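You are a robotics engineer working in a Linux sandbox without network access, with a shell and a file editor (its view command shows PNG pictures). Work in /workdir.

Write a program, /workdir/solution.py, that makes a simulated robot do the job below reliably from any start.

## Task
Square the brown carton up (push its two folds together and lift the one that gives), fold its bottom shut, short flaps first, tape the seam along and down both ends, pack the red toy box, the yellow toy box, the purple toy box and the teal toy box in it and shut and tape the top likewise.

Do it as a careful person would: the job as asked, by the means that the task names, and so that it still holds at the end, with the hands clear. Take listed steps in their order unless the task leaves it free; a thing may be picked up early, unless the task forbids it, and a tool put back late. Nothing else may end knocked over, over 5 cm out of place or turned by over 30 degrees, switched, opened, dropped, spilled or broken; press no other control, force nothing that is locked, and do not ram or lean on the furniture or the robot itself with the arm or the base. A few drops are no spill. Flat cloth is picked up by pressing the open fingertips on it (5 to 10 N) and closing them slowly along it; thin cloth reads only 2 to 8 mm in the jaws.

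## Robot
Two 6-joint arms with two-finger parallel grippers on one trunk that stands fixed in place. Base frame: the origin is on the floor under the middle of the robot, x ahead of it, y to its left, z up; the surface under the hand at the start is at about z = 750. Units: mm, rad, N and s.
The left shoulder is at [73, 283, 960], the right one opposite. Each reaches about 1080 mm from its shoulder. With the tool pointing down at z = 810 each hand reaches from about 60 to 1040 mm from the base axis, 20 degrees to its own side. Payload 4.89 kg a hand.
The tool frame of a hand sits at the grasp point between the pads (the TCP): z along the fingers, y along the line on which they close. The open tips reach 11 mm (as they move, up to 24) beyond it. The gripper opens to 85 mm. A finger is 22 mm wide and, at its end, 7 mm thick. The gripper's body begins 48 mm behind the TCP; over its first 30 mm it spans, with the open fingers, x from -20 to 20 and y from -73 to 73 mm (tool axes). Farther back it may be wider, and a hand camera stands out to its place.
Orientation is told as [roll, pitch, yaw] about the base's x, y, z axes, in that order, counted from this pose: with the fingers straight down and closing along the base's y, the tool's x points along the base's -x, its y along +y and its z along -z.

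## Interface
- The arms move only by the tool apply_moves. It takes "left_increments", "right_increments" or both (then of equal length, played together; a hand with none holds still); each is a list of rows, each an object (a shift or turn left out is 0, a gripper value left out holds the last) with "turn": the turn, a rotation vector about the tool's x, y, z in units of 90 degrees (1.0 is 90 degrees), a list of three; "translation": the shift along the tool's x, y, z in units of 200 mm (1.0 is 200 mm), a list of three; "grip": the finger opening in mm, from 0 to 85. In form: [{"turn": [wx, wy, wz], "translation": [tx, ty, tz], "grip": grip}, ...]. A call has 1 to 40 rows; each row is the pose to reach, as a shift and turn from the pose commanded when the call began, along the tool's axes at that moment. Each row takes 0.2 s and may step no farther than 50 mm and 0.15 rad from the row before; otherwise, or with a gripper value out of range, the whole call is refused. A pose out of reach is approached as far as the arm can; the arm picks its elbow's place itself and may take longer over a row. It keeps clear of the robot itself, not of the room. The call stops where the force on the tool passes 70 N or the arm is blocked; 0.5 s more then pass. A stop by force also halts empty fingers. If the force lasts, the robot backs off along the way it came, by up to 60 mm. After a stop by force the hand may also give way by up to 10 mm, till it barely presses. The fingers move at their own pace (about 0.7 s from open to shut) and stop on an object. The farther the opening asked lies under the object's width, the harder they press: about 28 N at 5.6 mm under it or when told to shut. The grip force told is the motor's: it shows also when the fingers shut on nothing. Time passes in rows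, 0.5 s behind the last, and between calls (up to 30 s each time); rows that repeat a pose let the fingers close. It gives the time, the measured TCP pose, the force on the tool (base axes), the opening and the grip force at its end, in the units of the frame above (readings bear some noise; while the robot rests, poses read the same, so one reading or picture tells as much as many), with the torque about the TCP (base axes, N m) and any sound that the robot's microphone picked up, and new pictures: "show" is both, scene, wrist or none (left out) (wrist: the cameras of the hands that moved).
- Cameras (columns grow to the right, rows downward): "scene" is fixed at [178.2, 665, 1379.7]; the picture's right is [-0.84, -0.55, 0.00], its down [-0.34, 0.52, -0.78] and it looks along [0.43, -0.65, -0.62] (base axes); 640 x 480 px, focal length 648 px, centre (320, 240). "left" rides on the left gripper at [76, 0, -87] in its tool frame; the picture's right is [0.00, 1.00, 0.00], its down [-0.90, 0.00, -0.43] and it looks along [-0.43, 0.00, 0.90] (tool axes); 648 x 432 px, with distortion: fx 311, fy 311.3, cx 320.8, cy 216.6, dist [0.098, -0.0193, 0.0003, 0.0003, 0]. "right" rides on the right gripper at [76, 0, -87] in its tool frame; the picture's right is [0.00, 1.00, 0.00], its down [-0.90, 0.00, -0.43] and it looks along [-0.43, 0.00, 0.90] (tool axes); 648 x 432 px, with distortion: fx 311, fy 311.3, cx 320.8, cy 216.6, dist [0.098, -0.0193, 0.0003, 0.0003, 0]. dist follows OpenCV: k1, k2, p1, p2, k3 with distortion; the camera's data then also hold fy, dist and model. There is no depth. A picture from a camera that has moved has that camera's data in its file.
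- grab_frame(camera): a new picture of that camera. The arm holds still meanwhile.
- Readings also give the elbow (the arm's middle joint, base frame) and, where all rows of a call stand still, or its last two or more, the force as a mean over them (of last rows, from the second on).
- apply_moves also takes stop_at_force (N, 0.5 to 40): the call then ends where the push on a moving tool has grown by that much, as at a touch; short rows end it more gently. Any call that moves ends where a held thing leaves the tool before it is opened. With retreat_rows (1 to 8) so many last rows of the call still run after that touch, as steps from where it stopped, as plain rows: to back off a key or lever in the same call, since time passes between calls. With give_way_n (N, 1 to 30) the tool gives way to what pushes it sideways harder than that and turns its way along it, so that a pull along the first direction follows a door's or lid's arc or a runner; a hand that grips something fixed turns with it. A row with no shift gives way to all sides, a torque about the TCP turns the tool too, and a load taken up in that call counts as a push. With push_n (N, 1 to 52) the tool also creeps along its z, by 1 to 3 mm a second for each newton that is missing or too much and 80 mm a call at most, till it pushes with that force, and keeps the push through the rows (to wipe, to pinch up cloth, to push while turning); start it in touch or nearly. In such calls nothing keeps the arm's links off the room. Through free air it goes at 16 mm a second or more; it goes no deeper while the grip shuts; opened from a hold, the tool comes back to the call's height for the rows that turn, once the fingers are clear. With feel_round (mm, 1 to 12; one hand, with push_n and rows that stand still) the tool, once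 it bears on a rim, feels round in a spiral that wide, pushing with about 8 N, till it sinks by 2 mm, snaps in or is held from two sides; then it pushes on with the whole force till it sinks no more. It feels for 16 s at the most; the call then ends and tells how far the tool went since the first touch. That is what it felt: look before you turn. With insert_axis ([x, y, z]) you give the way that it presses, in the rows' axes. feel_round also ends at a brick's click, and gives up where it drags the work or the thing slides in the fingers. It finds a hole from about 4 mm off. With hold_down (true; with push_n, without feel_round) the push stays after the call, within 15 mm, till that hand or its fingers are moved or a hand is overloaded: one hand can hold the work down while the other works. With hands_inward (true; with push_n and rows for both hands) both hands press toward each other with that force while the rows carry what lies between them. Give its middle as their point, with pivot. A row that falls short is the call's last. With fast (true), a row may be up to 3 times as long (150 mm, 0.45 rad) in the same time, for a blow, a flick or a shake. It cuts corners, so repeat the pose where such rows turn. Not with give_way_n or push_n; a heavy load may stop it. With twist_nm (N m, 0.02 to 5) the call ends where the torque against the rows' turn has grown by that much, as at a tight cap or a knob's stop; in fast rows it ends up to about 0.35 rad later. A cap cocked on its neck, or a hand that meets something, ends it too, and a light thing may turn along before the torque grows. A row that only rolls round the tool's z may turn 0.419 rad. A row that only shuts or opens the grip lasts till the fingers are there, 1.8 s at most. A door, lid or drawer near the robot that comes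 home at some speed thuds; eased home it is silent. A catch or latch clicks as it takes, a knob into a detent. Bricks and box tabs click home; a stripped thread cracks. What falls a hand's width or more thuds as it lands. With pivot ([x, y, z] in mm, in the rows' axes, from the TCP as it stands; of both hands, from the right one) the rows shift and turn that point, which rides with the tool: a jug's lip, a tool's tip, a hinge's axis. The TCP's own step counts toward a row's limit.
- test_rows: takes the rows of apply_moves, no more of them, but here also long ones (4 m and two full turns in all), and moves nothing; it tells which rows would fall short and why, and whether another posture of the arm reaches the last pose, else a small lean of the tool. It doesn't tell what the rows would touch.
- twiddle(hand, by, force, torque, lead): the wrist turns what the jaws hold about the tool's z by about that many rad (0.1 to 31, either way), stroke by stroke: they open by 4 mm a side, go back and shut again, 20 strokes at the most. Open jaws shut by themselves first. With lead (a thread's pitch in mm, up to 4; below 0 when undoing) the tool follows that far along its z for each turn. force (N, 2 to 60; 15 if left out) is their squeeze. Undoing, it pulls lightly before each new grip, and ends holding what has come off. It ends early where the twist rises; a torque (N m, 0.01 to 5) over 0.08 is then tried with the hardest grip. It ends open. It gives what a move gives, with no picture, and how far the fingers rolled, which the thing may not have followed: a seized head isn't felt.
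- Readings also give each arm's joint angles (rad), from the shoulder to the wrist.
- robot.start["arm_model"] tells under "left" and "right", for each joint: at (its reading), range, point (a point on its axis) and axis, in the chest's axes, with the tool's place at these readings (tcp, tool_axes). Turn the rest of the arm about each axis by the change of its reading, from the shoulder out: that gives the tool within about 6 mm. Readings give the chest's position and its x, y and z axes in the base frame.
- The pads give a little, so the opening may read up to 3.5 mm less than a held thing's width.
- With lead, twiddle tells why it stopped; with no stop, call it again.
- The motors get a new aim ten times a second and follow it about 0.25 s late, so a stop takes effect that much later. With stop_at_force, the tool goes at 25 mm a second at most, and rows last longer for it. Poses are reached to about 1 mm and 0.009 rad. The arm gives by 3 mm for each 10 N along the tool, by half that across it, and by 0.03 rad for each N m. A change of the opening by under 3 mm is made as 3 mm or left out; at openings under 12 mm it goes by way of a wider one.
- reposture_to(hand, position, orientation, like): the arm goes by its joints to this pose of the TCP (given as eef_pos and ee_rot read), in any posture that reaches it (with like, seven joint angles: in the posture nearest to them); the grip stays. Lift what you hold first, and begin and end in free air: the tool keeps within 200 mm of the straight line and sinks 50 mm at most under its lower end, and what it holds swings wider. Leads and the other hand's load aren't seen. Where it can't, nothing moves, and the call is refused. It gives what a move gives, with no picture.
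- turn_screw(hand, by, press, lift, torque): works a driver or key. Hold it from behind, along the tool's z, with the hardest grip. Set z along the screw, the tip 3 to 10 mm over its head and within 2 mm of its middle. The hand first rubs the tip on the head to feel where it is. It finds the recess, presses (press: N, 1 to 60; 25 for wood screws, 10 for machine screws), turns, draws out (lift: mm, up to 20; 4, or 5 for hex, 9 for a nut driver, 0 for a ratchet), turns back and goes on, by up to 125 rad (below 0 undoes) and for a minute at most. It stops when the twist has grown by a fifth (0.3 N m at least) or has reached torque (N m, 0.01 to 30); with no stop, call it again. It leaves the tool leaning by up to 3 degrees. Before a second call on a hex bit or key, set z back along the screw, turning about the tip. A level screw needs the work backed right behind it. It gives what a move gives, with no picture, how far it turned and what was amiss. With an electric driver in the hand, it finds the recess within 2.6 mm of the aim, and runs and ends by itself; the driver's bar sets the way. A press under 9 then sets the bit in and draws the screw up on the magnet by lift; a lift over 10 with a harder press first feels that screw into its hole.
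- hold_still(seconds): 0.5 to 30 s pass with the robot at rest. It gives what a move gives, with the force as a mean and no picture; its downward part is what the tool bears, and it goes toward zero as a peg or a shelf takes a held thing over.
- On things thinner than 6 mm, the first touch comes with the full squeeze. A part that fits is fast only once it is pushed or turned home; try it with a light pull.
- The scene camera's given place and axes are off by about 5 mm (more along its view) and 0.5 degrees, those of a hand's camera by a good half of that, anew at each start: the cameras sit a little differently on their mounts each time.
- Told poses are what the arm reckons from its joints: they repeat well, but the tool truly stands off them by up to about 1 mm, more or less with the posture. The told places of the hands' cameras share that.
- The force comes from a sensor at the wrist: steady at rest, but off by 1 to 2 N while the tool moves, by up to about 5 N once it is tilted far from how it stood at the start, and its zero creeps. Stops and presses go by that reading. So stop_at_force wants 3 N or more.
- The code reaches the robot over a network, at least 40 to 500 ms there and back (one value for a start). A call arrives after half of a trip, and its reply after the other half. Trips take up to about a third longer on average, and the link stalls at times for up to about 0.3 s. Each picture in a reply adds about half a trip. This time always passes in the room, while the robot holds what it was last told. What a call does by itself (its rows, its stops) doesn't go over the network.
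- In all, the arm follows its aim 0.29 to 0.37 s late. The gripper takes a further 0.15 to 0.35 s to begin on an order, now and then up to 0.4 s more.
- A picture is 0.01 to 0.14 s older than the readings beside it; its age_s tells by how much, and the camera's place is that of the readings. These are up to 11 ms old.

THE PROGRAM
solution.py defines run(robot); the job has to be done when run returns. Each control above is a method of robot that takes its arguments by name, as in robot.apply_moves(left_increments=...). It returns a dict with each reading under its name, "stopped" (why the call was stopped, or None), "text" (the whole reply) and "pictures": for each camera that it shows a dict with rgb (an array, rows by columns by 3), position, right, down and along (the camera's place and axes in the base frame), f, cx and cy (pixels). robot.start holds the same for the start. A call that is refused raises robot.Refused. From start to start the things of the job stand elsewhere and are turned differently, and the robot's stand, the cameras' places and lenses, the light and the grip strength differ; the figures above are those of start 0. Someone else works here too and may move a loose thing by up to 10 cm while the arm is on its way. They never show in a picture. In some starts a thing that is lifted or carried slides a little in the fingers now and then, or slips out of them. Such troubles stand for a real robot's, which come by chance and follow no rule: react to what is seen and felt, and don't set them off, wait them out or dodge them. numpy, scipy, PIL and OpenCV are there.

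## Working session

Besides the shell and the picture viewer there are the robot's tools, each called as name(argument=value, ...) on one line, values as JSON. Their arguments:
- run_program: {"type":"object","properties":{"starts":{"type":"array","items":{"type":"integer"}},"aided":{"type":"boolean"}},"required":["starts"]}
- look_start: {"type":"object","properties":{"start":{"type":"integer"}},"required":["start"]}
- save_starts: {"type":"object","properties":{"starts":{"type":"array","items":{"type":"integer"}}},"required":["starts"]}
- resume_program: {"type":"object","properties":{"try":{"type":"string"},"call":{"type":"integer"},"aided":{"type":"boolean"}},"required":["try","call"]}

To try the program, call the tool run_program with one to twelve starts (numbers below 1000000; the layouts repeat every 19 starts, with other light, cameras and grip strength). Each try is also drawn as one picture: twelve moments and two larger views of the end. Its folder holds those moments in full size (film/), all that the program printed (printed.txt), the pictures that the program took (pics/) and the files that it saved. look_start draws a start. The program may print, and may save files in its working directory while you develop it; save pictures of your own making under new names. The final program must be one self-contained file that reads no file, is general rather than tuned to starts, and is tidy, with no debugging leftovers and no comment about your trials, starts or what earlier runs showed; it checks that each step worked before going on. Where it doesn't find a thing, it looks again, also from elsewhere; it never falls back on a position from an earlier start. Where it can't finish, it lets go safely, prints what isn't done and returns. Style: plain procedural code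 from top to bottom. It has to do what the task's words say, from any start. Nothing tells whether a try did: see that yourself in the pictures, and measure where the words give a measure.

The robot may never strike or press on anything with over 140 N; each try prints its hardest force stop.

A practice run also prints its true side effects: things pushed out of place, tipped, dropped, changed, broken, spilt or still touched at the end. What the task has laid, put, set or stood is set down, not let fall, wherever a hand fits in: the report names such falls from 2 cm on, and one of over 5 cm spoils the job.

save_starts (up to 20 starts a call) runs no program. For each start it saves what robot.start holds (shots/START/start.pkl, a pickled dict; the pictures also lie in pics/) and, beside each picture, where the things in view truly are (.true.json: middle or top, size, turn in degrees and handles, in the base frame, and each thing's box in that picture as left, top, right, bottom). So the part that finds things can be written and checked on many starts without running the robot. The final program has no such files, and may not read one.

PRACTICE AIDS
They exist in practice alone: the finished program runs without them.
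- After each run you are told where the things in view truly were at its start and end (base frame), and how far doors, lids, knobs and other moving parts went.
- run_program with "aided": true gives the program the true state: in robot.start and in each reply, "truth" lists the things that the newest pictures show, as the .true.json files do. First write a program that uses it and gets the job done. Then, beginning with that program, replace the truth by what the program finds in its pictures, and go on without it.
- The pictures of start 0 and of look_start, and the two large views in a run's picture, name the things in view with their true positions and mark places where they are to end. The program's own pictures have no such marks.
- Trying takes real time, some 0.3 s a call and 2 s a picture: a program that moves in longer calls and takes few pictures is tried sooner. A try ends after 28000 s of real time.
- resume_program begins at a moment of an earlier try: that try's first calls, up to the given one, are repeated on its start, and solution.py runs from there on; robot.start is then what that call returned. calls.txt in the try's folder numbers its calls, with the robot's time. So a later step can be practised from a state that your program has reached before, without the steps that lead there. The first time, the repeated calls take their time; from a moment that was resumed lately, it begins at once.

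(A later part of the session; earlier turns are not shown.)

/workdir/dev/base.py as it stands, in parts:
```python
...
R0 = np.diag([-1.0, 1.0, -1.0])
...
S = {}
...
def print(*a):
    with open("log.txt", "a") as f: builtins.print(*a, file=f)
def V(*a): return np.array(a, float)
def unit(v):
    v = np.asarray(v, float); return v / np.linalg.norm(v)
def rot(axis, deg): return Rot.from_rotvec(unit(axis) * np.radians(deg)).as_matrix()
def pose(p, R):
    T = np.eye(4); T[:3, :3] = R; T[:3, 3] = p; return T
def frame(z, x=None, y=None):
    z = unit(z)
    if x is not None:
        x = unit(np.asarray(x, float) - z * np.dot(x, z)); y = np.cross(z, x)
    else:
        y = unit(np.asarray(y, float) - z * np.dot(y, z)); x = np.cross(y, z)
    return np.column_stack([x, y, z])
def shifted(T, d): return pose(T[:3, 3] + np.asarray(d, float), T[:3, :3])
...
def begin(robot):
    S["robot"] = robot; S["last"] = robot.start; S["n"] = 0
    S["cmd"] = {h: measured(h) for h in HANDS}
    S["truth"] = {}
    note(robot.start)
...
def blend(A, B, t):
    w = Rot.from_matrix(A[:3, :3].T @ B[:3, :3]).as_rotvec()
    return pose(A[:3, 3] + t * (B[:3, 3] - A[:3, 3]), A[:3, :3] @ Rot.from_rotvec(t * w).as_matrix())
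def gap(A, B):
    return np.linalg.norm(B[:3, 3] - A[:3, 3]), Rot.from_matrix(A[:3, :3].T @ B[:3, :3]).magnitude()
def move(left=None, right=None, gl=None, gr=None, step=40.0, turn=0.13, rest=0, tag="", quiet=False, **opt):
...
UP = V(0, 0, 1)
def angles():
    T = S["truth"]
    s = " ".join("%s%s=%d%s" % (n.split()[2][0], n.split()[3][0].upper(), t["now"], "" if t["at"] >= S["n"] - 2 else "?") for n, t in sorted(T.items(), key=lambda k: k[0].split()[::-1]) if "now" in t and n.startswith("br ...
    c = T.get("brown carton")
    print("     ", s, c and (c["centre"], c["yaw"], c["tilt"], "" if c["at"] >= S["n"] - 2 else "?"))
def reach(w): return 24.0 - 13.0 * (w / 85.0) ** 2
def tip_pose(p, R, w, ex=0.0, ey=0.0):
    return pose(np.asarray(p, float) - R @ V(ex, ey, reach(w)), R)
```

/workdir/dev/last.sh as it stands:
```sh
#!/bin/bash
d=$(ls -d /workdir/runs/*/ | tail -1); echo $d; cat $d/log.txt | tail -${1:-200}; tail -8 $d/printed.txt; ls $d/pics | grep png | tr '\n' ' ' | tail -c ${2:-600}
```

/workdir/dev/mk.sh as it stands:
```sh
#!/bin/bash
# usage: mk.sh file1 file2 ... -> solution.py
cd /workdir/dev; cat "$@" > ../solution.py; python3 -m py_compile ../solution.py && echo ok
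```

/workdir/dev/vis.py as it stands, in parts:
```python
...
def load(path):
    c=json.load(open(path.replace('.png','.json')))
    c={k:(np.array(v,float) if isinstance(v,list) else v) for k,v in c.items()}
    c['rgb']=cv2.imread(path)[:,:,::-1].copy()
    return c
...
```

View /workdir/view/a.png

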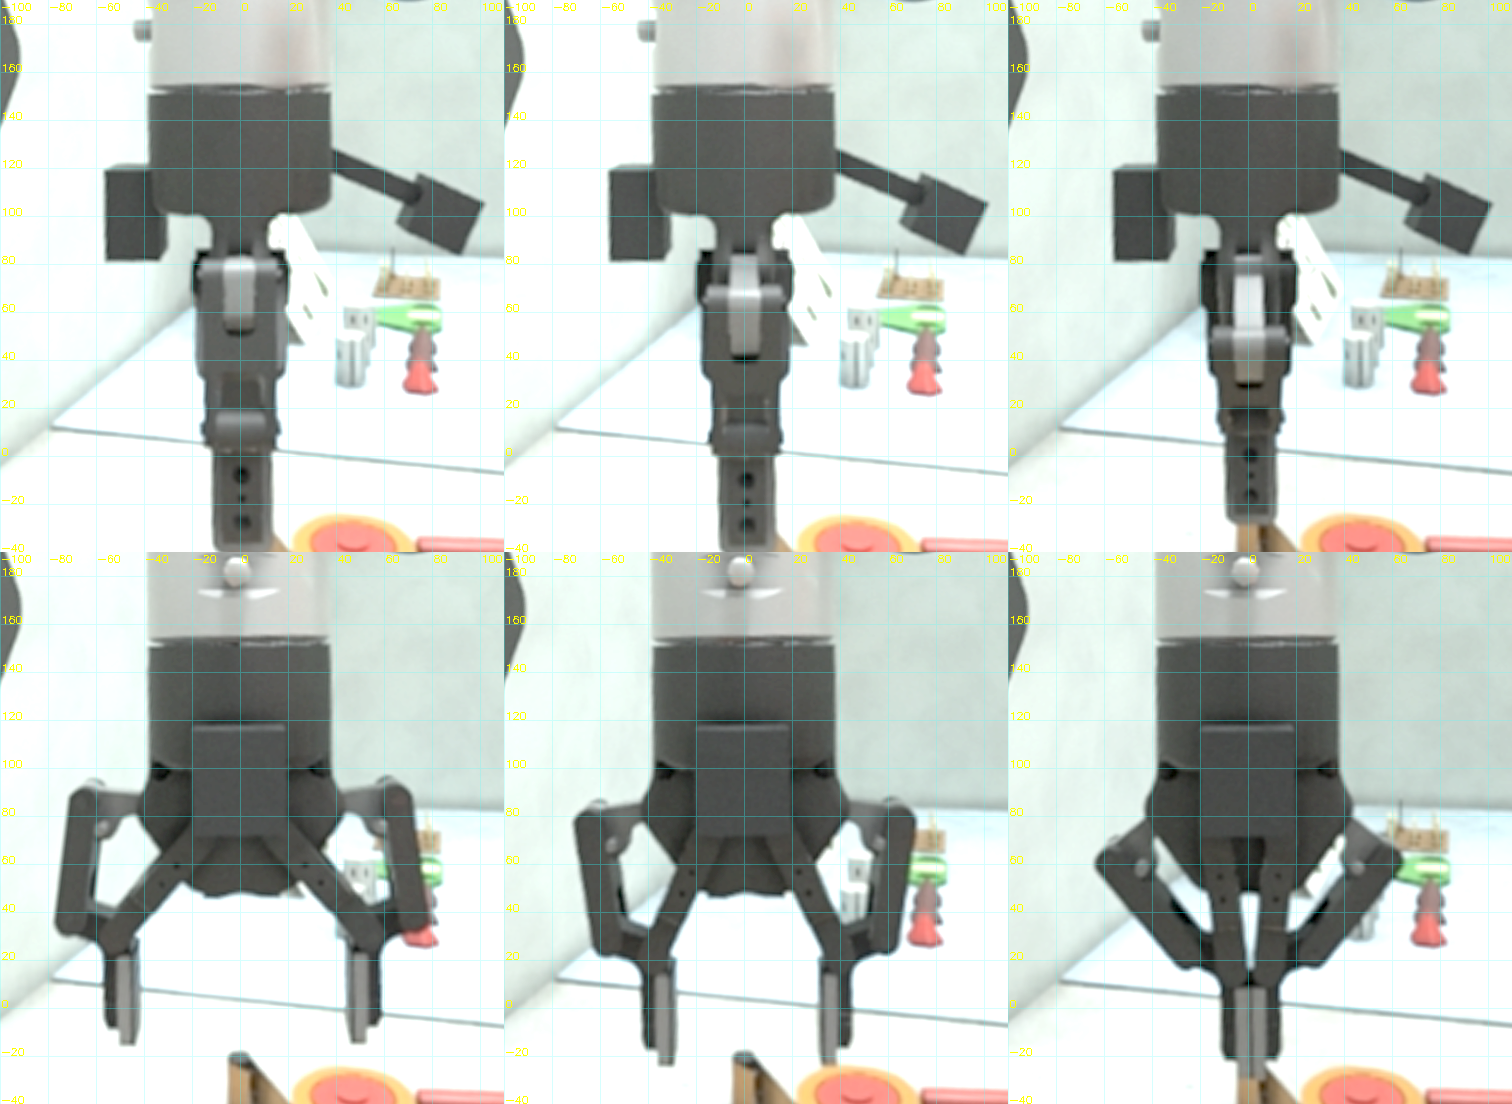

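```bash
cd /workdir/dev; sed -i 's/^def reach(w): .*/def reach(w): return np.sqrt(57.0 ** 2 - (w \/ 2 - 6) ** 2) - 32.8/' base.py; cat > model.py <<'E'
import numpy as np, pickle, cv2
from base import V, unit, rot, pose, frame, shifted, about, blend, gap, reach, R0, UP, down, Rot, view_pose
AM = pickle.load(open('/workdir/shots/0/start.pkl', 'rb'))['arm_model']
CH = V(0, 0, 960)
J = [0, 1, 3, 4, 5, 6]
HOME = {h: np.array(AM[h]['at'])[J] for h in AM}
RANGE = np.array(AM['left']['range'])[J]
def chain(h, q):
    m = AM[h]; T = np.eye(4); out = []
    for k, j in enumerate(J):
        p = np.array(m['point'][j]) + CH; R = Rot.from_rotvec(unit(m['axis'][j]) * (q[k] - m['at'][j])).as_matrix()
        out.append((T[:3, :3] @ p + T[:3, 3], T[:3, :3] @ unit(m['axis'][j])))
        T = T @ pose(p - R @ p, R)
    return out, T @ pose(np.array(m['tcp']) + CH, np.array(m['tool_axes']).T)
def ik(h, T, q):
    q = q.copy()
    for it in range(40):
        c, F = chain(h, q)
        e = np.r_[(T[:3, 3] - F[:3, 3]) / 300, Rot.from_matrix(T[:3, :3] @ F[:3, :3].T).as_rotvec()]
        if np.abs(e).max() < 2e-4: break
        Jm = np.array([np.r_[np.cross(a, F[:3, 3] - p) / 300, a] for p, a in c]).T
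        d = Jm.T @ np.linalg.solve(Jm @ Jm.T + 1e-4 * np.eye(6), e)
        q = np.clip(q + d * min(1, 0.3 / np.abs(d).max()), RANGE[:, 0], RANGE[:, 1])
    return q, np.abs(e).max()
def follow(h, Ts, q=None):
    q = HOME[h] if q is None else q
    for T in Ts if isinstance(Ts, list) else [Ts]:
        A = chain(h, q)[1]; d, a = gap(A, T); n = int(max(d / 80, a / 0.25)) + 1
        for i in range(n): q, e = ik(h, blend(A, T, (i + 1) / n), q)
    return q, e
def spheres(h, q):
    c, F = chain(h, q); z = F[:3, 2]; wc = F[:3, 3] - 242 * z
    side = unit(c[1][0] - c[0][0]); el_in = c[2][0] + side * 131
    segs = [(c[1][0], el_in, 56), (el_in + side * 20, c[2][0], 58), (c[2][0], c[3][0], 43), (c[3][0] - side * 15, c[4][0], 45),
            (c[4][0] - unit(wc - c[4][0]) * 15, wc, 45), (wc - 15 * z, wc + 105 * z, 42)]
    return np.array([np.r_[a + (b - a) * t, r] for a, b, r in segs for t in np.linspace(0, 1, int(np.linalg.norm(b - a) / 25) + 2)])
def boxpts(c, half, R=np.eye(3), s=5.0):
    g = np.stack(np.meshgrid(*[np.linspace(-x, x, max(2, int(2 * x / s) + 1)) for x in half], indexing='ij'), -1).reshape(-1, 3)
    g = g[(np.abs(np.abs(g) - half) < 1e-6).any(1)]
    return g @ R.T + c
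def link(a, b, hx, ht):
    a, b = V(0, *a), V(0, *b)
    return boxpts((a + b) / 2, V(hx, ht, np.linalg.norm(b - a) / 2 + ht * .6), frame(b - a, x=[1, 0, 0]))
_G = {}
def gripper(w):
    if w not in _G:
        r = reach(w); y = w / 2
        k = np.interp(w, [0, 58, 85], [55, 63, 64]), -np.interp(w, [0, 58, 85], [63, 80, 87])
        pad = boxpts(V(0, y + 3.5, r - 18.7), V(11, 3.5, 18.7), s=3.5)
        rest = np.vstack([boxpts(V(0, y + 9.5, r - 25), V(11, 2.5, 18)), link((y + 9, r - 46), (y + 25, r - 48), 14, 6),
                          link((y + 25, r - 48), k, 15, 6.5), link(k, (31, -88), 12, 6), link((y + 9, r - 46), (13, -80), 19, 5)])
        m = V(1, -1, 1); t = np.linspace(0, 2 * np.pi, 40)
        body = np.vstack([boxpts(V(0, 0, -75), V(15, 25, 27)), boxpts(V(-45, 0, -100), V(12, 19, 20))] +
                         [np.c_[38 * np.cos(t), 38 * np.sin(t), 0 * t - d] for d in range(98, 156, 6)])
        cam = np.vstack([boxpts(V(82, 0, -101), V(14, 21, 12.5), rot([0, 1, 0], -25.5)), boxpts(V(54, 0, -117), V(18, 10, 4), rot([0, 1, 0], -25))])
        _G[w] = {'pad': np.vstack([pad, pad * m]), 'fing': np.vstack([rest, rest * m]), 'body': body, 'cam': cam}
    return _G[w]
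def tf(T, P): return P @ T[:3, :3].T + T[:3, 3]
def sdf(box, P):
    T, half = box; d = np.abs((P - T[:3, 3]) @ T[:3, :3]) - half
    return np.linalg.norm(np.maximum(d, 0), axis=1) + np.minimum(d.max(1), 0)
def carton(T, fl={}):
    """T: centre of the walls; x along the long walls, z to the working end. fl: angles by name (L+ L- S+ S-, lower case for the other end)."""
    B = {}
    for n, nrm, dist, wid, hh in (('L+', V(0, 1, 0), 73.5, 110, 50.5), ('L-', V(0, -1, 0), 73.5, 110, 50.5), ('S+', V(1, 0, 0), 108.5, 75, 47), ('S-', V(-1, 0, 0), 108.5, 75, 47)):
        B['wall' + n] = (T @ pose(nrm * dist, frame(nrm, y=UP)), V(wid, hh, 1.5))
        for sg, nm in ((1, n), (-1, n.lower())):
            a = np.radians(fl.get(nm, 0)); d = sg * UP * np.cos(a) - nrm * np.sin(a)
            B[nm] = (T @ pose(nrm * dist + sg * UP * hh + d * 37, frame(nrm * np.cos(a) + sg * UP * np.sin(a), y=d)), V(wid - 4, 37, 1.5))
    return B
def table(x0=300, yaw=0): 
    R = rot(UP, yaw); return {'table': (pose(R @ V(x0 + 350, 0, 730), R), V(350, 2000, 20)), 'stand': (pose(V(50, 0, 770), np.eye(3)), V(100, 520, 25))}
def hand_cloud(h, q, w):
    F = chain(h, q)[1]; parts = {k: np.c_[tf(F, P), np.zeros(len(P))] for k, P in gripper(w).items()}
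    parts['arm'] = spheres(h, q); return parts
def near(parts, boxes, lim=15):
    out = []
    for k, P in parts.items():
        for n, b in boxes.items():
            d = (sdf(b, P[:, :3]) - P[:, 3]).min()
            if d < lim: out.append('%s-%s:%.0f' % (k, n, d))
    return ' '.join(out)
def between(A, B):
    from scipy.spatial.distance import cdist
    best = (1e9, '')
    for ka, a in A.items():
        for kb, b in B.items():
            a2, b2 = (a if ka == 'arm' else a[::3]), (b if kb == 'arm' else b[::3])
            best = min(best, (round((cdist(a2[:, :3], b2[:, :3]) - a2[:, 3:] - b2[:, 3]).min()), ka + '-' + kb))
    return best
def draw(name, clouds, boxes, centre, s=0.9, size=560):
    ims = []
    for r, u in ((V(0, -1, 0), V(1, 0, 0)), (V(0, -1, 0), UP), (V(1, 0, 0), UP)):
        im = np.full((size, size, 3), 255, np.uint8); px = lambda P: np.c_[size / 2 + s * (P - centre) @ r, size / 2 - s * (P - centre) @ u].astype(int)
        for parts, col in zip(clouds, ((200, 0, 0), (0, 0, 200), (0, 150, 0))):
            for k, P in parts.items():
                for p, rr in zip(px(P[:, :3]), P[:, 3]): cv2.circle(im, tuple(p.tolist()), int(rr * s), col, 1 if rr else -1)
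        for n, (T, half) in boxes.items():
            c = px(tf(T, np.array([[i, j, k] for i in (-1, 1) for j in (-1, 1) for k in (-1, 1)]) * half))
            for i in range(8):
                for b in (1, 2, 4):
                    if not i & b: cv2.line(im, tuple(c[i].tolist()), tuple(c[i | b].tolist()), (0, 90, 150), 1)
        ims.append(im)
    cv2.imwrite('/workdir/view/%s.png' % name, np.hstack(ims))
E
cat > p1.py <<'E'
from model import *
# tube lying, bottom toward the robot
def test(cx, cy, x0, yaw, tilt, roll, ztip, r=55, phis=(0,45,90,110), cyaw=0):
    Rz=rot(UP,cyaw); T = pose(V(cx, cy, 825), Rz@frame([-1,0,0], x=[0,1,0]))
    for ph in phis:
        p=np.radians(ph); tip=V(cx,cy,0)+Rz@(V(-47,108.5,ztip)+r*V(-np.cos(p),-np.sin(p),0)+8*V(-np.sin(p),np.cos(p),0))
        z=Rz@V(np.cos(np.radians(yaw))*np.cos(np.radians(tilt)),-np.sin(np.radians(yaw))*np.cos(np.radians(tilt)),-np.sin(np.radians(tilt)))
        R=frame(z,x=UP)@rot(UP,roll); P=pose(tip-24*z,R)
        q,e=follow('left',P); B=carton(T,{'S+':ph}); B.update(table(x0))
        print(ph,np.degrees(q).round(),'%.3f'%e,near(hand_cloud('left',q,0),B,8))
for a in ((30,20,0,840),(30,15,90,810),(30,15,-90,810),(45,20,-90,800),(20,10,-90,815),(45,10,-90,815)):
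    print(a); test(487,-160,300,*a)
E
python3 p1.py
```

```text
(30, 20, 0, 840)
0 [ 50.  51. 134. 254. 109. 175.] 0.172 pad-S+:-1 fing-S+:-1 arm-stand:-16
45 [ 53.  51. 128. 247. 111. 175.] 0.188 pad-S+:1 fing-S+:7 arm-stand:-16
90 [ 51.  51. 123. 242. 109. 175.] 0.176 pad-S+:1 fing-L-:3 fing-S+:4 body-L-:6 arm-stand:4
110 [ 49.  51. 122. 242. 107. 175.] 0.164 pad-S+:0 fing-L-:1 fing-S+:1 body-L-:3 arm-L-:6
(30, 15, 90, 810)
0 [ 51.  61. 130. 265. 110.  96.] 0.000 pad-S+:-1 fing-S+:-1 arm-stand:-53
45 [ 53.  60. 124. 258. 113.  96.] 0.000 pad-S+:2 fing-S+:7 arm-table:-1 arm-stand:-41
90 [ 51.  60. 119. 253. 110.  96.] 0.000 pad-S+:-0 fing-L-:4 fing-S+:4 arm-table:-12 arm-stand:-6
110 [ 49.  60. 118. 252. 108.  95.] 0.000 pad-S+:-1 fing-L-:4 fing-S+:0 arm-table:-12
(30, 15, -90, 810)
0 [ 50.  61. 130. 265. 110. -84.] 0.000 pad-S+:-1 fing-S+:-1 arm-stand:-53
45 [ 53.  60. 124. 258. 113. -84.] 0.000 pad-S+:2 fing-S+:7 arm-table:-1 arm-stand:-41
90 [ 51.  60. 119. 253. 110. -84.] 0.000 pad-S+:-0 fing-L-:4 fing-S+:4 arm-table:-12 arm-stand:-6
110 [ 49.  60. 118. 252. 108. -85.] 0.000 pad-S+:-1 fing-L-:4 fing-S+:0 arm-table:-12
(45, 20, -90, 800)
0 [ 38.  60. 136. 266.  84. -92.] 0.000 pad-S+:-1 fing-S+:1 arm-stand:-18
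45 [ 43.  58. 130. 258.  88. -91.] 0.000 pad-S+:4 arm-table:3 arm-stand:-5
90 [ 41.  57. 125. 252.  86. -91.] 0.000 pad-S+:-1 fing-S+:1 arm-table:2
110 [ 39.  57. 123. 251.  85. -92.] 0.000 pad-S+:-1 fing-S+:-1 arm-table:2
(20, 10, -90, 815)
0 [ 58.  63. 123. 264. 127. -82.] 0.000 pad-S+:-1 fing-S+:-1 arm-stand:-67
45 [ 59.  63. 117. 257. 129. -82.] 0.000 pad-S+:1 fing-S+:6 arm-table:-3 arm-stand:-57
90 [ 57.  63. 112. 252. 126. -83.] 0.000 pad-S+:2 fing-L-:5 fing-S+:7 arm-table:-30 arm-stand:-23
110 [ 55.  63. 111. 252. 124. -83.] 0.000 pad-S+:-1 fing-L-:5 fing-S+:3 arm-table:-32 arm-stand:-4
(45, 10, -90, 815)
0 [ 38.  66. 133. 273.  83. -91.] 0.084 pad-S+:-1 fing-S+:-0 fing-table:0 arm-table:-14 arm-stand:-13
45 [ 42.  64. 127. 271.  88. -90.] 0.000 pad-S+:5 arm-table:-31 arm-stand:0
90 [ 41.  63. 122. 264.  86. -91.] 0.000 pad-S+:-1 fing-L-:5 fing-S+:2 arm-table:-32
110 [ 39.  63. 120. 263.  84. -91.] 0.000 pad-S+:-1 fing-L-:5 fing-S+:-1 arm-table:-32
```

```bash
cd /workdir/dev; sed -i '/^for a in/,$d' p1.py; cat >> p1.py <<'E'
for a in ((20,35,-90,772),(35,35,-90,772),(35,30,-90,780),(50,30,-90,780)):
    print(a); test(487,-160,300,*a,phis=(0,45,90,120)); test(400,-160,200,*a,phis=(0,120))
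E
python3 p1.py
```

```text
(20, 35, -90, 772)
0 [ 54.  49. 131. 230. 117. -69.] 0.000 pad-S+:-1 fing-S+:-1 arm-stand:-3
45 [ 56.  49. 125. 223. 119. -68.] 0.000 pad-S+:-1 fing-S+:1 arm-stand:-2
90 [ 54.  50. 119. 219. 117. -69.] 0.000 pad-S+:-1 fing-S+:2
120 [ 51.  50. 118. 219. 115. -71.] 0.000 pad-S+:-1 fing-S+:-1 body-L-:4 arm-L-:-0
0 [ 65.  48. 135. 228. 125. -60.] 0.000 pad-S+:-1 fing-S+:-1 arm-stand:3
120 [ 59.  49. 123. 220. 121. -65.] 0.000 pad-S+:-1 fing-S+:-1 body-L-:4 arm-L-:-0 arm-stand:-1
(35, 35, -90, 772)
0 [ 45.  50. 136. 240.  98. -84.] 0.000 pad-S+:-1 fing-S+:-1 arm-stand:-8
45 [ 49.  50. 129. 233. 101. -82.] 0.000 pad-S+:1 fing-S+:4 arm-stand:-2
90 [ 47.  50. 124. 228. 100. -83.] 0.000 pad-S+:-1 fing-S+:-1
120 [ 44.  50. 122. 227.  97. -85.] 0.000 pad-S+:-1 fing-S+:-1 body-L-:6 arm-L-:1
0 [ 57.  51. 140. 243. 108. -77.] 0.000 pad-S+:-1 fing-S+:-1 arm-stand:-7
120 [ 53.  50. 128. 231. 104. -80.] 0.000 pad-S+:-1 fing-S+:-1 body-L-:6 arm-L-:1 arm-stand:-8
(35, 30, -90, 780)
0 [ 46.  53. 135. 248.  99. -85.] 0.000 pad-S+:-1 fing-S+:-1 arm-stand:-25
45 [ 49.  52. 129. 241. 102. -83.] 0.000 pad-S+:1 fing-S+:5 arm-stand:-19
90 [ 47.  53. 124. 236. 100. -84.] 0.000 pad-S+:-1 fing-S+:0
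120 [ 44.  53. 122. 235.  98. -85.] 0.000 pad-S+:-1 fing-S+:-1
0 [ 58.  54. 139. 251. 110. -78.] 0.000 pad-S+:-1 fing-S+:-1 arm-stand:-24
120 [ 53.  52. 128. 239. 106. -81.] 0.000 pad-S+:-1 fing-S+:-1 arm-stand:-25
(50, 30, -90, 780)
0 [ 35.  54. 139. 252.  77. -98.] 0.000 pad-S+:-1 fing-S+:-0 arm-stand:-2
45 [ 40.  53. 132. 245.  81. -95.] 0.000 pad-S+:2 fing-S+:6
90 [ 39.  52. 127. 239.  80. -96.] 0.000 pad-S+:-1 fing-S+:-1
120 [ 36.  52. 125. 236.  78. -97.] 0.000 pad-S+:-1 fing-wallS+:-1 fing-S+:-1 body-wallS+:2 body-S+:0
0 [ 46.  57. 144. 260.  87. -92.] 0.000 pad-S+:-1 fing-S+:-0 arm-stand:-26
120 [ 44.  53. 131. 244.  85. -93.] 0.000 pad-S+:-1 fing-wallS+:-1 fing-S+:-1 body-wallS+:2 body-S+:0 arm-stand:-6
```

```bash
cd /workdir/dev; cat > sq.py <<'E'
def cs(d): return np.cos(np.radians(d))
def sn(d): return np.sin(np.radians(d))
def square_up(F, e):
    """F: left fold on the table, e: toward the right fold."""
    h = np.cross(UP, e)
    def lean(d, deg): return frame(d * sn(deg) - UP * cs(deg), x=-d)
    P = lambda s, z: F + e * s + UP * z
    L = lambda s, z, l=0: tip_pose(P(s, z), lean(e, l), 0, ex=-11)
    def R(s, z, l=0):
        M = lean(-e, l); return pose(P(s, z) - M @ V(-11, 0, 24 - 5), M)
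    def corner(th): return V(220 + 150 * cs(th), 2 + 150 * sn(th))
    def fold(th, squeeze, tilt=0):
        v = corner(th); d = np.linalg.norm(v) + 2 - squeeze; ph = np.degrees(np.arctan2(v[1], v[0])) + tilt
        return R(-1 + d * cs(ph), 3 + d * sn(ph), -ph)
    move(left=L(-8, 150), right=R(378, 150), gl=0, gr=0, tag="over")
    move(left=L(-8, 20), right=R(378, 25), tag="down")
    move(left=[L(-8, 2), L(-1, 2)], right=[R(378, 7), R(365, 7)], step=5, tag="in")
    move(right=[fold(2, 8, 4), fold(2, 20, 8.5), fold(2, 22, 10), fold(45, 0)], step=4, tag="pop", show="scene"); angles()
    def ll(th):
        l = max(0, th - 65); return L(-1, 2 + 22 * sn(l), l)
    ts = np.linspace(45, 90, 7)[1:]
    move(right=[fold(t, 0) for t in ts], left=[ll(t) for t in ts], step=12, tag="crease", show="scene"); angles()
    move(right=[fold(t, 0) for t in (80, 70, 60, 50)] + [shifted(fold(50, 0), 20 * e + 20 * UP)], step=15, tag="back", show="scene"); angles()
    W = 70; tau = 20
    M = frame(-e * sn(tau) - UP * cs(tau), x=-h)
    def vee(th, ds=0, dz=0):
        c = corner(th); ey = np.sign(M[:, 1] @ -e) * W / 2
        back = W * cs(tau) - (W * sn(tau) * np.tan(np.radians(tau)) * 0 if th > 80 else 0)
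        side = max(0, W * sn(tau) * (np.tan(np.radians(90 - th)) if th > 70 else np.tan(np.radians(tau))))
        return tip_pose(P(c[0] - back - side + ds, c[1] + 1 + dz), M, W, ey=ey)
    move(right=[shifted(S["cmd"]["right"], 40 * UP), vee(54, 20, 50), vee(54, 15, 3)], gr=W, step=25, tag="vee", show="both"); angles()
    move(right=[vee(t, 0, 1) for t in (54, 60, 70, 80, 90)], step=8, tag="vee 90", show="both"); angles()
    move(right=vee(90, 0, -6), step=3, tag="press", show="both", rest=3); angles()
    move(left=[L(-20, 30, 25), L(-60, 200, 0)], tag="left away", show="both"); angles()
    return h
E
cat > e5.py <<'E'
def run(robot):
    begin(robot)
    F = V(487, -50, 750); e = V(0, -1, 0)
    h = square_up(F, e)
    z = (h * cs(35) + e * sn(35)) * cs(38) - UP * sn(38)
    M = frame(z, x=UP) @ rot(UP, -90)
    def at(ph, r=55, off=9, zz=24):
        return tip_pose(F - 47 * h + 1.5 * e + zz * UP + r * (-h * cs(ph) + e * sn(ph)) + off * (-h * sn(ph) - e * cs(ph)), M, 0)
    move(left=[shifted(at(0, off=30), 150 * UP), at(0, off=25)], tag="pre", show="both"); angles()
    for a, b in ((0, 45), (45, 0), (0, 90), (90, 20), (20, 120), (120, 20)):
        move(left=[at(p) for p in np.linspace(a, b, 7)], step=10, tag="flap %d" % b, show="both", rest=2); angles()
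    move(left=shifted(at(0, off=30), 150 * UP), tag="away", show="both"); angles()
    move(right=shifted(S["cmd"]["right"], 40 * UP + 20 * e), step=5, tag="release", show="both", rest=5); angles()
E
./mk.sh base.py sq.py e5.py
```

```text
ok
```

run_program(starts=[1], aided=true)

```text
start 1: the program ran to its end; ended at 61 s after 19 calls; force stops 0; side effects: none; picture: runs/009_start1/film.png
truly, at the start (base frame, mm): brown carton middle [487.0, -160.0, 752.0], turned -90.0 degrees; red toy box middle [440.0, 224.0, 770.0], turned -95.0 degrees; brown carton inside top [442.0, -160.0, 828.0], turned -90.0 degrees; yellow toy box middle [604.0, 19.0, 770.0], turned 106.0 degrees; purple toy box middle [596.0, 206.0, 770.0], turned 90.0 degrees; teal toy box middle [382.0, 90.0, 770.0], turned 116.0 degrees; leaflet middle [821.0, -235.0, 883.0], turned -90.0 degrees; brown carton back top flap middle [576.0, -310.0, 761.0], turned to 0.0 degrees (shut 90.0, open 0.0); brown carton back wall middle [487.0, -310.0, 761.0], turned to 178.0 degrees (shut 90.0, open 0.0); brown carton front top flap middle [576.0, -160.0, 752.0], turned to 0.0 degrees (shut 90.0, open 0.0); brown carton left top flap middle [572.0, -125.0, 758.0], turned to 0.0 degrees (shut 90.0, open 0.0); brown carton back bottom flap middle [398.0, -310.0, 761.0], turned to 0.0 degrees (shut 90.0, open 0.0); brown carton left wall middle [487.0, -125.0, 758.0], turned to 2.0 degrees (shut 90.0, open 0.0); red tape gun middle [516.0, -571.0, 779.0], turned 10.0 degrees; brown carton front bottom flap middle [398.0, -160.0, 752.0], turned to 0.0 degrees (shut 90.0, open 0.0); brown carton left bottom flap middle [402.0, -125.0, 758.0], turned to 0.0 degrees (shut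 90.0, open 0.0)
truly, at the end (base frame, mm): brown carton middle [507.0, -185.0, 752.0], turned -89.0 degrees; red toy box middle [440.0, 224.0, 770.0], turned -95.0 degrees; brown carton inside top [463.0, -186.0, 828.0], turned -89.0 degrees; yellow toy box middle [604.0, 19.0, 770.0], turned 106.0 degrees; purple toy box middle [596.0, 206.0, 770.0], turned 90.0 degrees; teal toy box middle [382.0, 90.0, 770.0], turned 116.0 degrees; brown carton back wall middle [509.0, -326.0, 807.0], turned to 159.9 degrees (shut 90.0, open 0.0); brown carton back bottom flap middle [421.0, -327.0, 807.0], turned to 0.0 degrees (shut 90.0, open 0.0); brown carton back top flap middle [598.0, -324.0, 807.0], turned to 0.0 degrees (shut 90.0, open 0.0); brown carton left wall middle [507.0, -145.0, 781.0], turned to 20.1 degrees (shut 90.0, open 0.0); brown carton left bottom flap middle [422.0, -146.0, 781.0], turned to 1.2 degrees (shut 90.0, open 0.0); brown carton front bottom flap middle [418.0, -186.0, 752.0], turned to 0.0 degrees (shut 90.0, open 0.0); brown carton left top flap middle [591.0, -143.0, 781.0], turned to 0.0 degrees (shut 90.0, open 0.0); brown carton front top flap middle [596.0, -183.0, 752.0], turned to 0.0 degrees (shut 90.0, open 0.0); leaflet middle [821.0, -235.0, 883.0], turned -90.0 degrees; red tape gun middle [516.0, -571.0, 779.0], turned 10.0 degrees
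truly, parts that move: brown carton back top flap turns from 90 (shut) to 0 (open) degrees: 0 at the start, 0 to 0 on the way, 0 at the end; brown carton back wall turns from 90 (shut) to 0 (open) degrees: 178 at the start, 88.5 to 178 on the way, 159.9 at the end; brown carton front top flap turns from 90 (shut) to 0 (open) degrees: 0 at the start, 0 to 0 on the way, 0 at the end; brown carton left top flap turns from 90 (shut) to 0 (open) degrees: 0 at the start, 0 to 0 on the way, 0 at the end; brown carton back bottom flap turns from 90 (shut) to 0 (open) degrees: 0 at the start, 0 to 0 on the way, 0 at the end; brown carton left wall turns from 90 (shut) to 0 (open) degrees: 2 at the start, 2 to 91.5 on the way, 20.1 at the end; brown carton front bottom flap turns from 90 (shut) to 0 (open) degrees: 0 at the start, 0 to 0 on the way, 0 at the end; brown carton left bottom flap turns from 90 (shut) to 0 (open) degrees: 0 at the start, 0 to 1.5 on the way, 1.2 at the end
```

```bash
/workdir/dev/last.sh 100 200
```

```text
/workdir/runs/009_start1/
#1 t=3.5 over | L 487,-31,924 e0.6/0.1 F0.1,0.5,0.3 w0.0 | R 486,-439,919 e0.8/0.1 F-0.1,0.0,0.4 w0.0
#2 t=5.2 down | L 487,-31,794 e0.5/0.2 F0.4,-0.5,0.2 w0.0 | R 486,-440,794 e1.1/0.1 F0.1,0.1,0.7 w0.0
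#3 t=7.6 in | L 487,-37,776 e1.4/0.3 F0.1,5.5,0.9 w0.0 | R 487,-428,776 e1.8/0.3 F0.4,-5.5,0.5 w0.0
#4 t=14.7 pop | R 487,-383,882 e1.5/0.3 F0.6,-3.2,1.1 w0.0
      bB=0 fB=0 lB=0 rB=0 bT=0 fT=0 lT=0 bW=136 lW=43 rW=43 ([487.0, -160.0, 754.0], -90.0, 1, '')
#5 t=18.1 crease | L 488,-29,779 e0.6/0.3 F0.5,-0.3,0.6 w0.0 | R 487,-269,928 e0.7/0.2 F1.1,-0.7,2.3 w0.0
      bB=0 fB=0 lB=0 rB=0 bT=0 fT=0 lT=0 bW=88 lW=91 rW=91 ([487.0, -163.0, 752.0], -90.0, 0, '')
#6 t=21.2 back | R 487,-391,912 e0.5/0.3 F0.5,1.3,0.6 w0.0
      bB=0 fB=0 lB=0 rB=0 bT=0 fT=0 lT=0 bW=146 lW=33 rW=33 ([487.0, -157.0, 752.0], -90.0, 0, '')
#7 t=25.8 vee | R 487,-337,881 e0.3/0.3 F-0.5,-0.5,0.1 w70.3
      bB=0 fB=0 lB=0 rB=0 bT=0 fT=0 lT=0 bW=146 lW=33 rW=33 ([487.0, -157.0, 752.0], -90.0, 0, '')
#8 t=29.9 vee 90 | R 487,-243,907 e0.5/0.4 F-0.3,-0.4,-0.1 w70.3
      bB=0 fB=0 lB=0 rB=0 bT=0 fT=0 lT=0 bW=146 lW=33 rW=33 ([487.0, -157.0, 752.0], -90.0, 0, '')
#9 t=32.3 press | R 487,-243,900 e0.6/0.4 F-0.6,-0.5,0.1 w70.3
      bB=0 fB=0 lB=0 rB=0 bT=0 fT=0 lT=0 bW=146 lW=33 rW=33 ([487.0, -157.0, 752.0], -90.0, 0, '')
#10 t=34.8 left away | L 487,21,974 e0.4/0.2 F0.2,-0.4,-0.6 w0.0
      bB=0 fB=0 lB=0 rB=0 bT=0 fT=0 lT=0 bW=146 lW=33 rW=33 ([487.0, -157.0, 752.0], -90.0, 0, '')
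#11 t=38.5 pre | L 370,-16,794 e0.0/0.0 F-0.5,0.6,2.3 w0.0 TXT: left hand out of reach, approached as far as the arm can: row 13 (row 13: the arm would meet the robot's body; short by 5.0 mm and 0.0 rad)
      bB=0 fB=0 lB=0 rB=0 bT=0 fT=0 lT=0 bW=146 lW=33 rW=33 ([487.0, -157.0, 752.0], -90.0, 0, '')
#12 t=40.0 flap 45 | L 369,-18,792 e0.0/0.0 F-0.1,0.6,1.5 w0.0 TXT: left hand out of reach, approached as far as the arm can: row 1 (row 1: the arm would meet the robot's body; short by 5.0 mm and 0.0 rad)
      bB=0 fB=0 lB=0 rB=0 bT=0 fT=0 lT=0 bW=146 lW=33 rW=33 ([487.0, -157.0, 752.0], -90.0, 0, '')
#13 t=42.7 flap 0 | L 377,-67,789 e0.0/0.0 F0.1,0.6,1.6 w0.0 TXT: left hand out of reach, approached as far as the arm can: row 8 (row 8: the arm would meet the robot's body; short by 7.0 mm and 0.0 rad)
      bB=0 fB=0 lB=1 rB=0? bT=0 fT=0 lT=0 bW=153 lW=26 rW=33? ([491.0, -167.0, 752.0], -88.0, 0, '')
#14 t=44.1 flap 90 | L 376,-66,789 e0.0/0.0 F0.1,-0.1,0.8 w0.0 TXT: left hand out of reach, approached as far as the arm can: row 1 (row 1: the arm would meet the robot's body; short by 8.0 mm and 0.0 rad)
      bB=0 fB=0 lB=1 rB=0? bT=0 fT=0 lT=0 bW=153 lW=26 rW=33? ([491.0, -167.0, 752.0], -88.0, 0, '')
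#15 t=48.1 flap 20 | L 378,-71,788 e0.0/0.0 F-0.1,0.7,1.5 w0.0 TXT: left hand out of reach, approached as far as the arm can: row 14 (row 14: the arm would meet the robot's body; short by 4.0 mm and 0.0 rad)
      bB=0 fB=0 lB=1 rB=0? bT=0 fT=0 lT=0 bW=159 lW=20 rW=33? ([508.0, -185.0, 752.0], -89.0, 0, '')
#16 t=49.5 flap 120 | L 378,-70,788 e0.0/0.0 F0.2,0.6,1.4 w0.0 TXT: left hand out of reach, approached as far as the arm can: row 1 (row 1: the arm would meet the robot's body; short by 6.0 mm and 0.0 rad)
      bB=0 fB=0 lB=1 rB=0? bT=0 fT=0 lT=0 bW=159 lW=20 rW=33? ([508.0, -185.0, 752.0], -89.0, 0, '')
#17 t=54.5 flap 20 | L 376,-66,789 e0.0/0.0 F-0.3,0.1,1.4 w0.0 TXT: left hand out of reach, approached as far as the arm can: row 19 (row 19: the arm would meet the robot's body; short by 8.0 mm and 0.0 rad)
      bB=0 fB=0 lB=1 rB=0? bT=0 fT=0 lT=0 bW=159 lW=20 rW=33? ([507.0, -185.0, 752.0], -89.0, 0, '')
#18 t=56.5 away | L 369,-10,938 e1.1/0.1 F0.1,0.0,0.7 w0.0
      bB=0 fB=0 lB=1 rB=0? bT=0 fT=0 lT=0 bW=159 lW=20 rW=33? ([507.0, -185.0, 752.0], -89.0, 0, '')
#19 t=60.5 release | R 487,-263,940 e0.3/0.3 F-0.5,-0.4,-0.6 w70.3
      bB=0 fB=0 lB=1 rB=0? bT=0 fT=0 lT=0 bW=159 lW=20 rW=33? ([507.0, -185.0, 752.0], -89.0, 0, '')
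scene.png 014_left.png 014_scene.png 015_left.png 015_scene.png 016_left.png 016_scene.png 017_left.png 017_scene.png 018_left.png 018_scene.png 019_left.png 019_scene.png 020_right.png 020_scene.png 
```

```bash
cd /workdir/dev; cat > sq.py <<'E'
def cs(d): return np.cos(np.radians(d))
def sn(d): return np.sin(np.radians(d))
def square_up(F, e, SHIFT=140, PEAK=160):
    """F: left fold on the table, e: toward the right fold."""
    h = np.cross(UP, e)
    def lean(d, deg): return frame(d * sn(deg) - UP * cs(deg), x=-d)
    P = lambda s, z: F + e * s + UP * z
    L = lambda s, z, l=0: tip_pose(P(s, z), lean(e, l), 0, ex=-11)
    def R(s, z, l=0):
        M = lean(-e, l); return pose(P(s, z) - M @ V(-11, 0, 24 - 5), M)
    def corner(th): return V(220 + 150 * cs(th), 2 + 150 * sn(th))
    def fold(th, squeeze, tilt=0):
        v = corner(th); d = np.linalg.norm(v) + 2 - squeeze; ph = np.degrees(np.arctan2(v[1], v[0])) + tilt
        return R(-1 + d * cs(ph), 3 + d * sn(ph), -ph)
    move(left=L(-8, 150), right=R(378, 150), gl=0, gr=0, tag="over")
    move(left=L(-8, 20), right=R(378, 25), tag="down")
    move(left=[L(-8, 2), L(-1, 2)], right=[R(378, 7), R(365, 7)], step=5, tag="in")
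    move(right=[fold(2, 8, 4), fold(2, 20, 8.5), fold(2, 22, 10), fold(45, 0)], step=4, tag="pop", show="scene"); angles()
    def ll(th, s=0):
        l = max(0, th - 65); return L(-1 + s, 2 + 22 * sn(l), l)
    ts = np.linspace(45, 90, 7)[1:]
    move(right=[fold(t, 0) for t in ts], left=[ll(t) for t in ts], step=12, tag="crease", show="scene"); angles()
    ts = (80, 70, 60, 50, 40, 28)
    move(right=[fold(t, 0) for t in ts] + [shifted(fold(28, 0), 6 * e)], left=[ll(t) for t in ts], step=15, tag="back", show="scene"); angles()
    W = 45
    def vee(th, ds=0, dz=0):
        tau = min(25, (180 - th) * 0.3)
        M = frame(-e * sn(tau) - UP * cs(tau), x=-h)
        c = corner(th); ey = np.sign(M[:, 1] @ -e) * W / 2
        back = W * cs(25) + W * sn(25) * np.tan(np.radians(np.clip(90 - th, 0, 25)))
        return tip_pose(P(c[0] - back + ds, c[1] + 1 + dz), M, W, ey=ey)
    move(right=[shifted(S["cmd"]["right"], 70 * UP), vee(28, 12, 70)], gr=W, step=25, tag="vee over")
    move(right=[vee(28, 12, 0), vee(28, 0, 0)], step=10, tag="vee", show="both"); angles()
    ts = np.linspace(28, 90, 9)[1:]; sh = lambda t: min(SHIFT, 150 * (cs(28) - cs(t)) * 1.07)
    move(right=[vee(t, sh(t), 1) for t in ts], left=[ll(t, sh(t)) for t in ts], step=8, tag="vee 90", show="both"); angles()
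    move(right=vee(90, SHIFT, -3), step=3, tag="press", show="both", rest=3); angles()
    move(left=[L(SHIFT - 30, 30, 25), L(-80, 200, 0)], tag="left away", show="both"); angles()
    for a, b in ((90, 120), (120, PEAK), (PEAK, 110), (110, 90)):
        move(right=[vee(t, SHIFT, -2) for t in np.linspace(a, b, 9)[1:]], step=10, tag="to %d" % b, show="both", rest=2); angles()
    move(right=[vee(90, SHIFT + 3, 6), vee(90, SHIFT + 15, 80)], step=6, tag="off", show="both"); angles()
    return h
E
cat > e5.py <<'E'
def run(robot):
    begin(robot)
    F = V(487, -50, 750); e = V(0, -1, 0)
    h = square_up(F, e)
    move(right=S["cmd"]["right"], rest=38, show="both"); angles()
E
./mk.sh base.py sq.py e5.py
```

```text
ok
```

run_program(starts=[1], aided=true)

```text
start 1: the program ran to its end; ended at 71 s after 17 calls; force stops 0; side effects: none; picture: runs/010_start1/film.png
truly, at the start (base frame, mm): brown carton middle [487.0, -160.0, 752.0], turned -90.0 degrees; red toy box middle [440.0, 224.0, 770.0], turned -95.0 degrees; brown carton inside top [442.0, -160.0, 828.0], turned -90.0 degrees; yellow toy box middle [604.0, 19.0, 770.0], turned 106.0 degrees; purple toy box middle [596.0, 206.0, 770.0], turned 90.0 degrees; teal toy box middle [382.0, 90.0, 770.0], turned 116.0 degrees; leaflet middle [821.0, -235.0, 883.0], turned -90.0 degrees; brown carton back top flap middle [576.0, -310.0, 761.0], turned to 0.0 degrees (shut 90.0, open 0.0); brown carton back wall middle [487.0, -310.0, 761.0], turned to 178.0 degrees (shut 90.0, open 0.0); brown carton front top flap middle [576.0, -160.0, 752.0], turned to 0.0 degrees (shut 90.0, open 0.0); brown carton left top flap middle [572.0, -125.0, 758.0], turned to 0.0 degrees (shut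 90.0, open 0.0); brown carton back bottom flap middle [398.0, -310.0, 761.0], turned to 0.0 degrees (shut 90.0, open 0.0); brown carton left wall middle [487.0, -125.0, 758.0], turned to 2.0 degrees (shut 90.0, open 0.0); red tape gun middle [516.0, -571.0, 779.0], turned 10.0 degrees; brown carton front bottom flap middle [398.0, -160.0, 752.0], turned to 0.0 degrees (shut 90.0, open 0.0); brown carton left bottom flap middle [402.0, -125.0, 758.0], turned to 0.0 degrees (shut 90.0, open 0.0)
truly, at the end (base frame, mm): brown carton middle [489.0, -199.0, 752.0], turned -90.0 degrees; red toy box middle [440.0, 224.0, 770.0], turned -95.0 degrees; brown carton inside top [444.0, -199.0, 828.0], turned -90.0 degrees; yellow toy box middle [604.0, 19.0, 770.0], turned 106.0 degrees; purple toy box middle [596.0, 206.0, 770.0], turned 90.0 degrees; teal toy box middle [382.0, 90.0, 770.0], turned 116.0 degrees; brown carton back wall middle [489.0, -340.0, 807.0], turned to 160.1 degrees (shut 90.0, open 0.0); brown carton left wall middle [489.0, -158.0, 781.0], turned to 19.9 degrees (shut 90.0, open 0.0); brown carton left bottom flap middle [404.0, -159.0, 781.0], turned to 0.0 degrees (shut 90.0, open 0.0); brown carton right wall middle [489.0, -380.0, 777.0], turned to 19.9 degrees (shut 90.0, open 0.0); brown carton back bottom flap middle [400.0, -340.0, 807.0], turned to 0.0 degrees (shut 90.0, open 0.0); brown carton left top flap middle [574.0, -158.0, 781.0], turned to 0.0 degrees (shut 90.0, open 0.0); brown carton back top flap middle [578.0, -339.0, 807.0], turned to 0.0 degrees (shut 90.0, open 0.0); brown carton right bottom flap middle [404.0, -380.0, 777.0], turned to -0.0 degrees (shut 90.0, open 0.0); brown carton right top flap middle [574.0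, -380.0, 777.0], turned to -0.0 degrees (shut 90.0, open 0.0); red tape gun middle [516.0, -571.0, 779.0], turned 10.0 degrees
truly, parts that move: brown carton back top flap turns from 90 (shut) to 0 (open) degrees: 0 at the start, 0 to 0 on the way, 0 at the end; brown carton back wall turns from 90 (shut) to 0 (open) degrees: 178 at the start, 88.4 to 178 on the way, 160.1 at the end; brown carton front top flap turns from 90 (shut) to 0 (open) degrees: 0 at the start, 0 to 0.1 on the way, 0.1 at the end; brown carton left top flap turns from 90 (shut) to 0 (open) degrees: 0 at the start, 0 to 0 on the way, 0 at the end; brown carton back bottom flap turns from 90 (shut) to 0 (open) degrees: 0 at the start, 0 to 0 on the way, 0 at the end; brown carton left wall turns from 90 (shut) to 0 (open) degrees: 2 at the start, 2 to 91.6 on the way, 19.9 at the end; brown carton front bottom flap turns from 90 (shut) to 0 (open) degrees: 0 at the start, 0 to 0.1 on the way, 0.1 at the end; brown carton left bottom flap turns from 90 (shut) to 0 (open) degrees: 0 at the start, 0 to 0 on the way, 0 at the end
```

```bash
/workdir/dev/last.sh 100 200 | cut -c1-200
```

```text
/workdir/runs/010_start1/
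#1 t=3.4 over | L 487,-31,924 e0.4/0.3 F0.1,0.4,-0.4 w0.0 | R 487,-440,919 e0.6/0.3 F0.3,0.1,0.6 w0.0
#2 t=5.1 down | L 487,-31,794 e0.2/0.2 F0.7,0.3,-0.4 w0.0 | R 486,-439,794 e0.9/0.4 F-0.1,-0.1,0.8 w0.0
#3 t=7.5 in | L 487,-37,776 e1.3/0.2 F0.5,4.6,0.4 w0.0 | R 487,-428,776 e2.0/0.4 F-0.2,-4.6,0.4 w0.0
#4 t=14.6 pop | R 487,-383,883 e1.4/0.1 F0.7,-3.0,1.4 w0.0
      bB=0 fB=0 lB=0 rB=0 bT=0 fT=0 lT=0 bW=136 lW=43 rW=43 ([487.0, -160.0, 754.0], -90.0, 1, '')
#5 t=18.0 crease | L 487,-28,778 e0.4/0.2 F-0.2,-0.3,0.1 w0.0 | R 487,-270,928 e1.1/0.1 F1.0,-0.6,2.0 w0.0
      bB=0 fB=0 lB=0 rB=0 bT=0 fT=0 lT=0 bW=88 lW=91 rW=91 ([487.0, -163.0, 752.0], -90.0, 0, '')
#6 t=21.9 back | L 487,-38,776 e0.6/0.2 F0.4,0.4,-0.3 w0.0 | R 487,-417,847 e0.5/0.3 F0.3,0.8,0.6 w0.0
      bB=0 fB=0 lB=0 rB=0 bT=0 fT=0 lT=0 bW=146 lW=33 rW=33 ([488.0, -160.0, 752.0], -90.0, 0, '')
#7 t=26.1 vee over | R 487,-394,904 e0.3/0.3 F-0.5,-0.8,-0.3 w45.6
#8 t=29.5 vee | R 487,-384,835 e2.4/0.3 F-0.3,-7.4,2.8 w46.4
      bB=0 fB=0 lB=0 rB=0 bT=0 fT=0 lT=0 rT=0 bW=152 lW=27 rW=27 ([488.0, -158.0, 752.0], -90.0, 0, '')
#9 t=35.9 vee 90 | L 488,-168,778 e1.1/0.4 F0.2,2.4,-0.8 w0.0 | R 487,-399,916 e2.0/0.3 F-0.3,-1.9,5.2 w46.0
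      bB=0 fB=0 lB=0 rB=0 bT=0 fT=0 lT=0 rT=0 bW=88 lW=91 rW=91 ([488.0, -302.0, 752.0], -90.0, 0, '')
#10 t=38.3 press | R 487,-399,915 e4.9/0.9 F-1.8,-0.9,13.2 w46.4
      bB=0 fB=0 lB=0 rB=0 bT=0 fT=0 lT=0 rT=0 bW=88 lW=91 rW=91 ([488.0, -302.0, 752.0], -90.0, 0, '')
#11 t=41.1 left away | L 487,-10,924 e0.0/0.0 F0.1,-0.2,-0.3 w0.0 STOP: stopped in row 7 (right hand): the held thing left the tool; the commanded pose is now the measured one
      bB=0 fB=0 lB=0 rB=0 bT=0 fT=0 lT=0 rT=0 bW=89 lW=90 rW=90 ([488.0, -300.0, 752.0], -90.0, 0, '')
#12 t=44.3 to 120 | R 487,-323,900 e5.9/1.0 F0.1,-0.4,0.0 w44.5
      bB=0 fB=0 lB=0 rB=0 bT=0 fT=0 lT=0 rT=0 bW=138 lW=41 rW=41 ([489.0, -200.0, 752.0], -90.0, 0, '')
#13 t=49.1 to 160 | R 488,-253,829 e7.4/1.1 F-0.1,-0.4,0.9 w44.5
      bB=0 fB=0 lB=0 rB=0 bT=0 fT=0 lT=0 rT=0 bW=161 lW=18 rW=41 ([489.0, -199.0, 752.0], -90.0, 0, '')
#14 t=53.9 to 110 | R 487,-348,910 e5.6/1.1 F-0.1,-0.2,-0.1 w44.5
      bB=0 fB=0 lB=0 rB=0 bT=0 fT=0 lT=0 rT=0? bW=160 lW=19 rW=41 ([489.0, -199.0, 752.0], -90.0, 0, '')
#15 t=57.1 to 90 | R 488,-400,916 e4.6/1.0 F-0.6,-0.5,-0.6 w44.5
      bB=0 fB=0 lB=0 rB=0 bT=0 fT=0 lT=0 rT=0 bW=160 lW=19 rW=19 ([489.0, -199.0, 752.0], -90.0, 0, '')
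#16 t=61.3 off | R 487,-416,998 e5.4/1.0 F-0.5,-0.6,-0.5 w44.5
      bB=0 fB=0 lB=0 rB=0 bT=0 fT=0 lT=0 rT=0 bW=160 lW=19 rW=19 ([489.0, -199.0, 752.0], -90.0, 0, '')
#17 t=70.3  | R 487,-416,998 e5.1/1.0 F-0.5,-0.6,-0.5 w44.5
      bB=0 fB=0? lB=0 rB=0 bT=0 fT=0? lT=0 rT=0 bW=160 lW=19 rW=19 ([489.0, -199.0, 752.0], -90.0, 0, '')
.png 012_left.png 012_scene.png 013_right.png 013_scene.png 014_right.png 014_scene.png 015_right.png 015_scene.png 016_right.png 016_scene.png 017_right.png 017_scene.png 018_right.png 018_scene.png 
```

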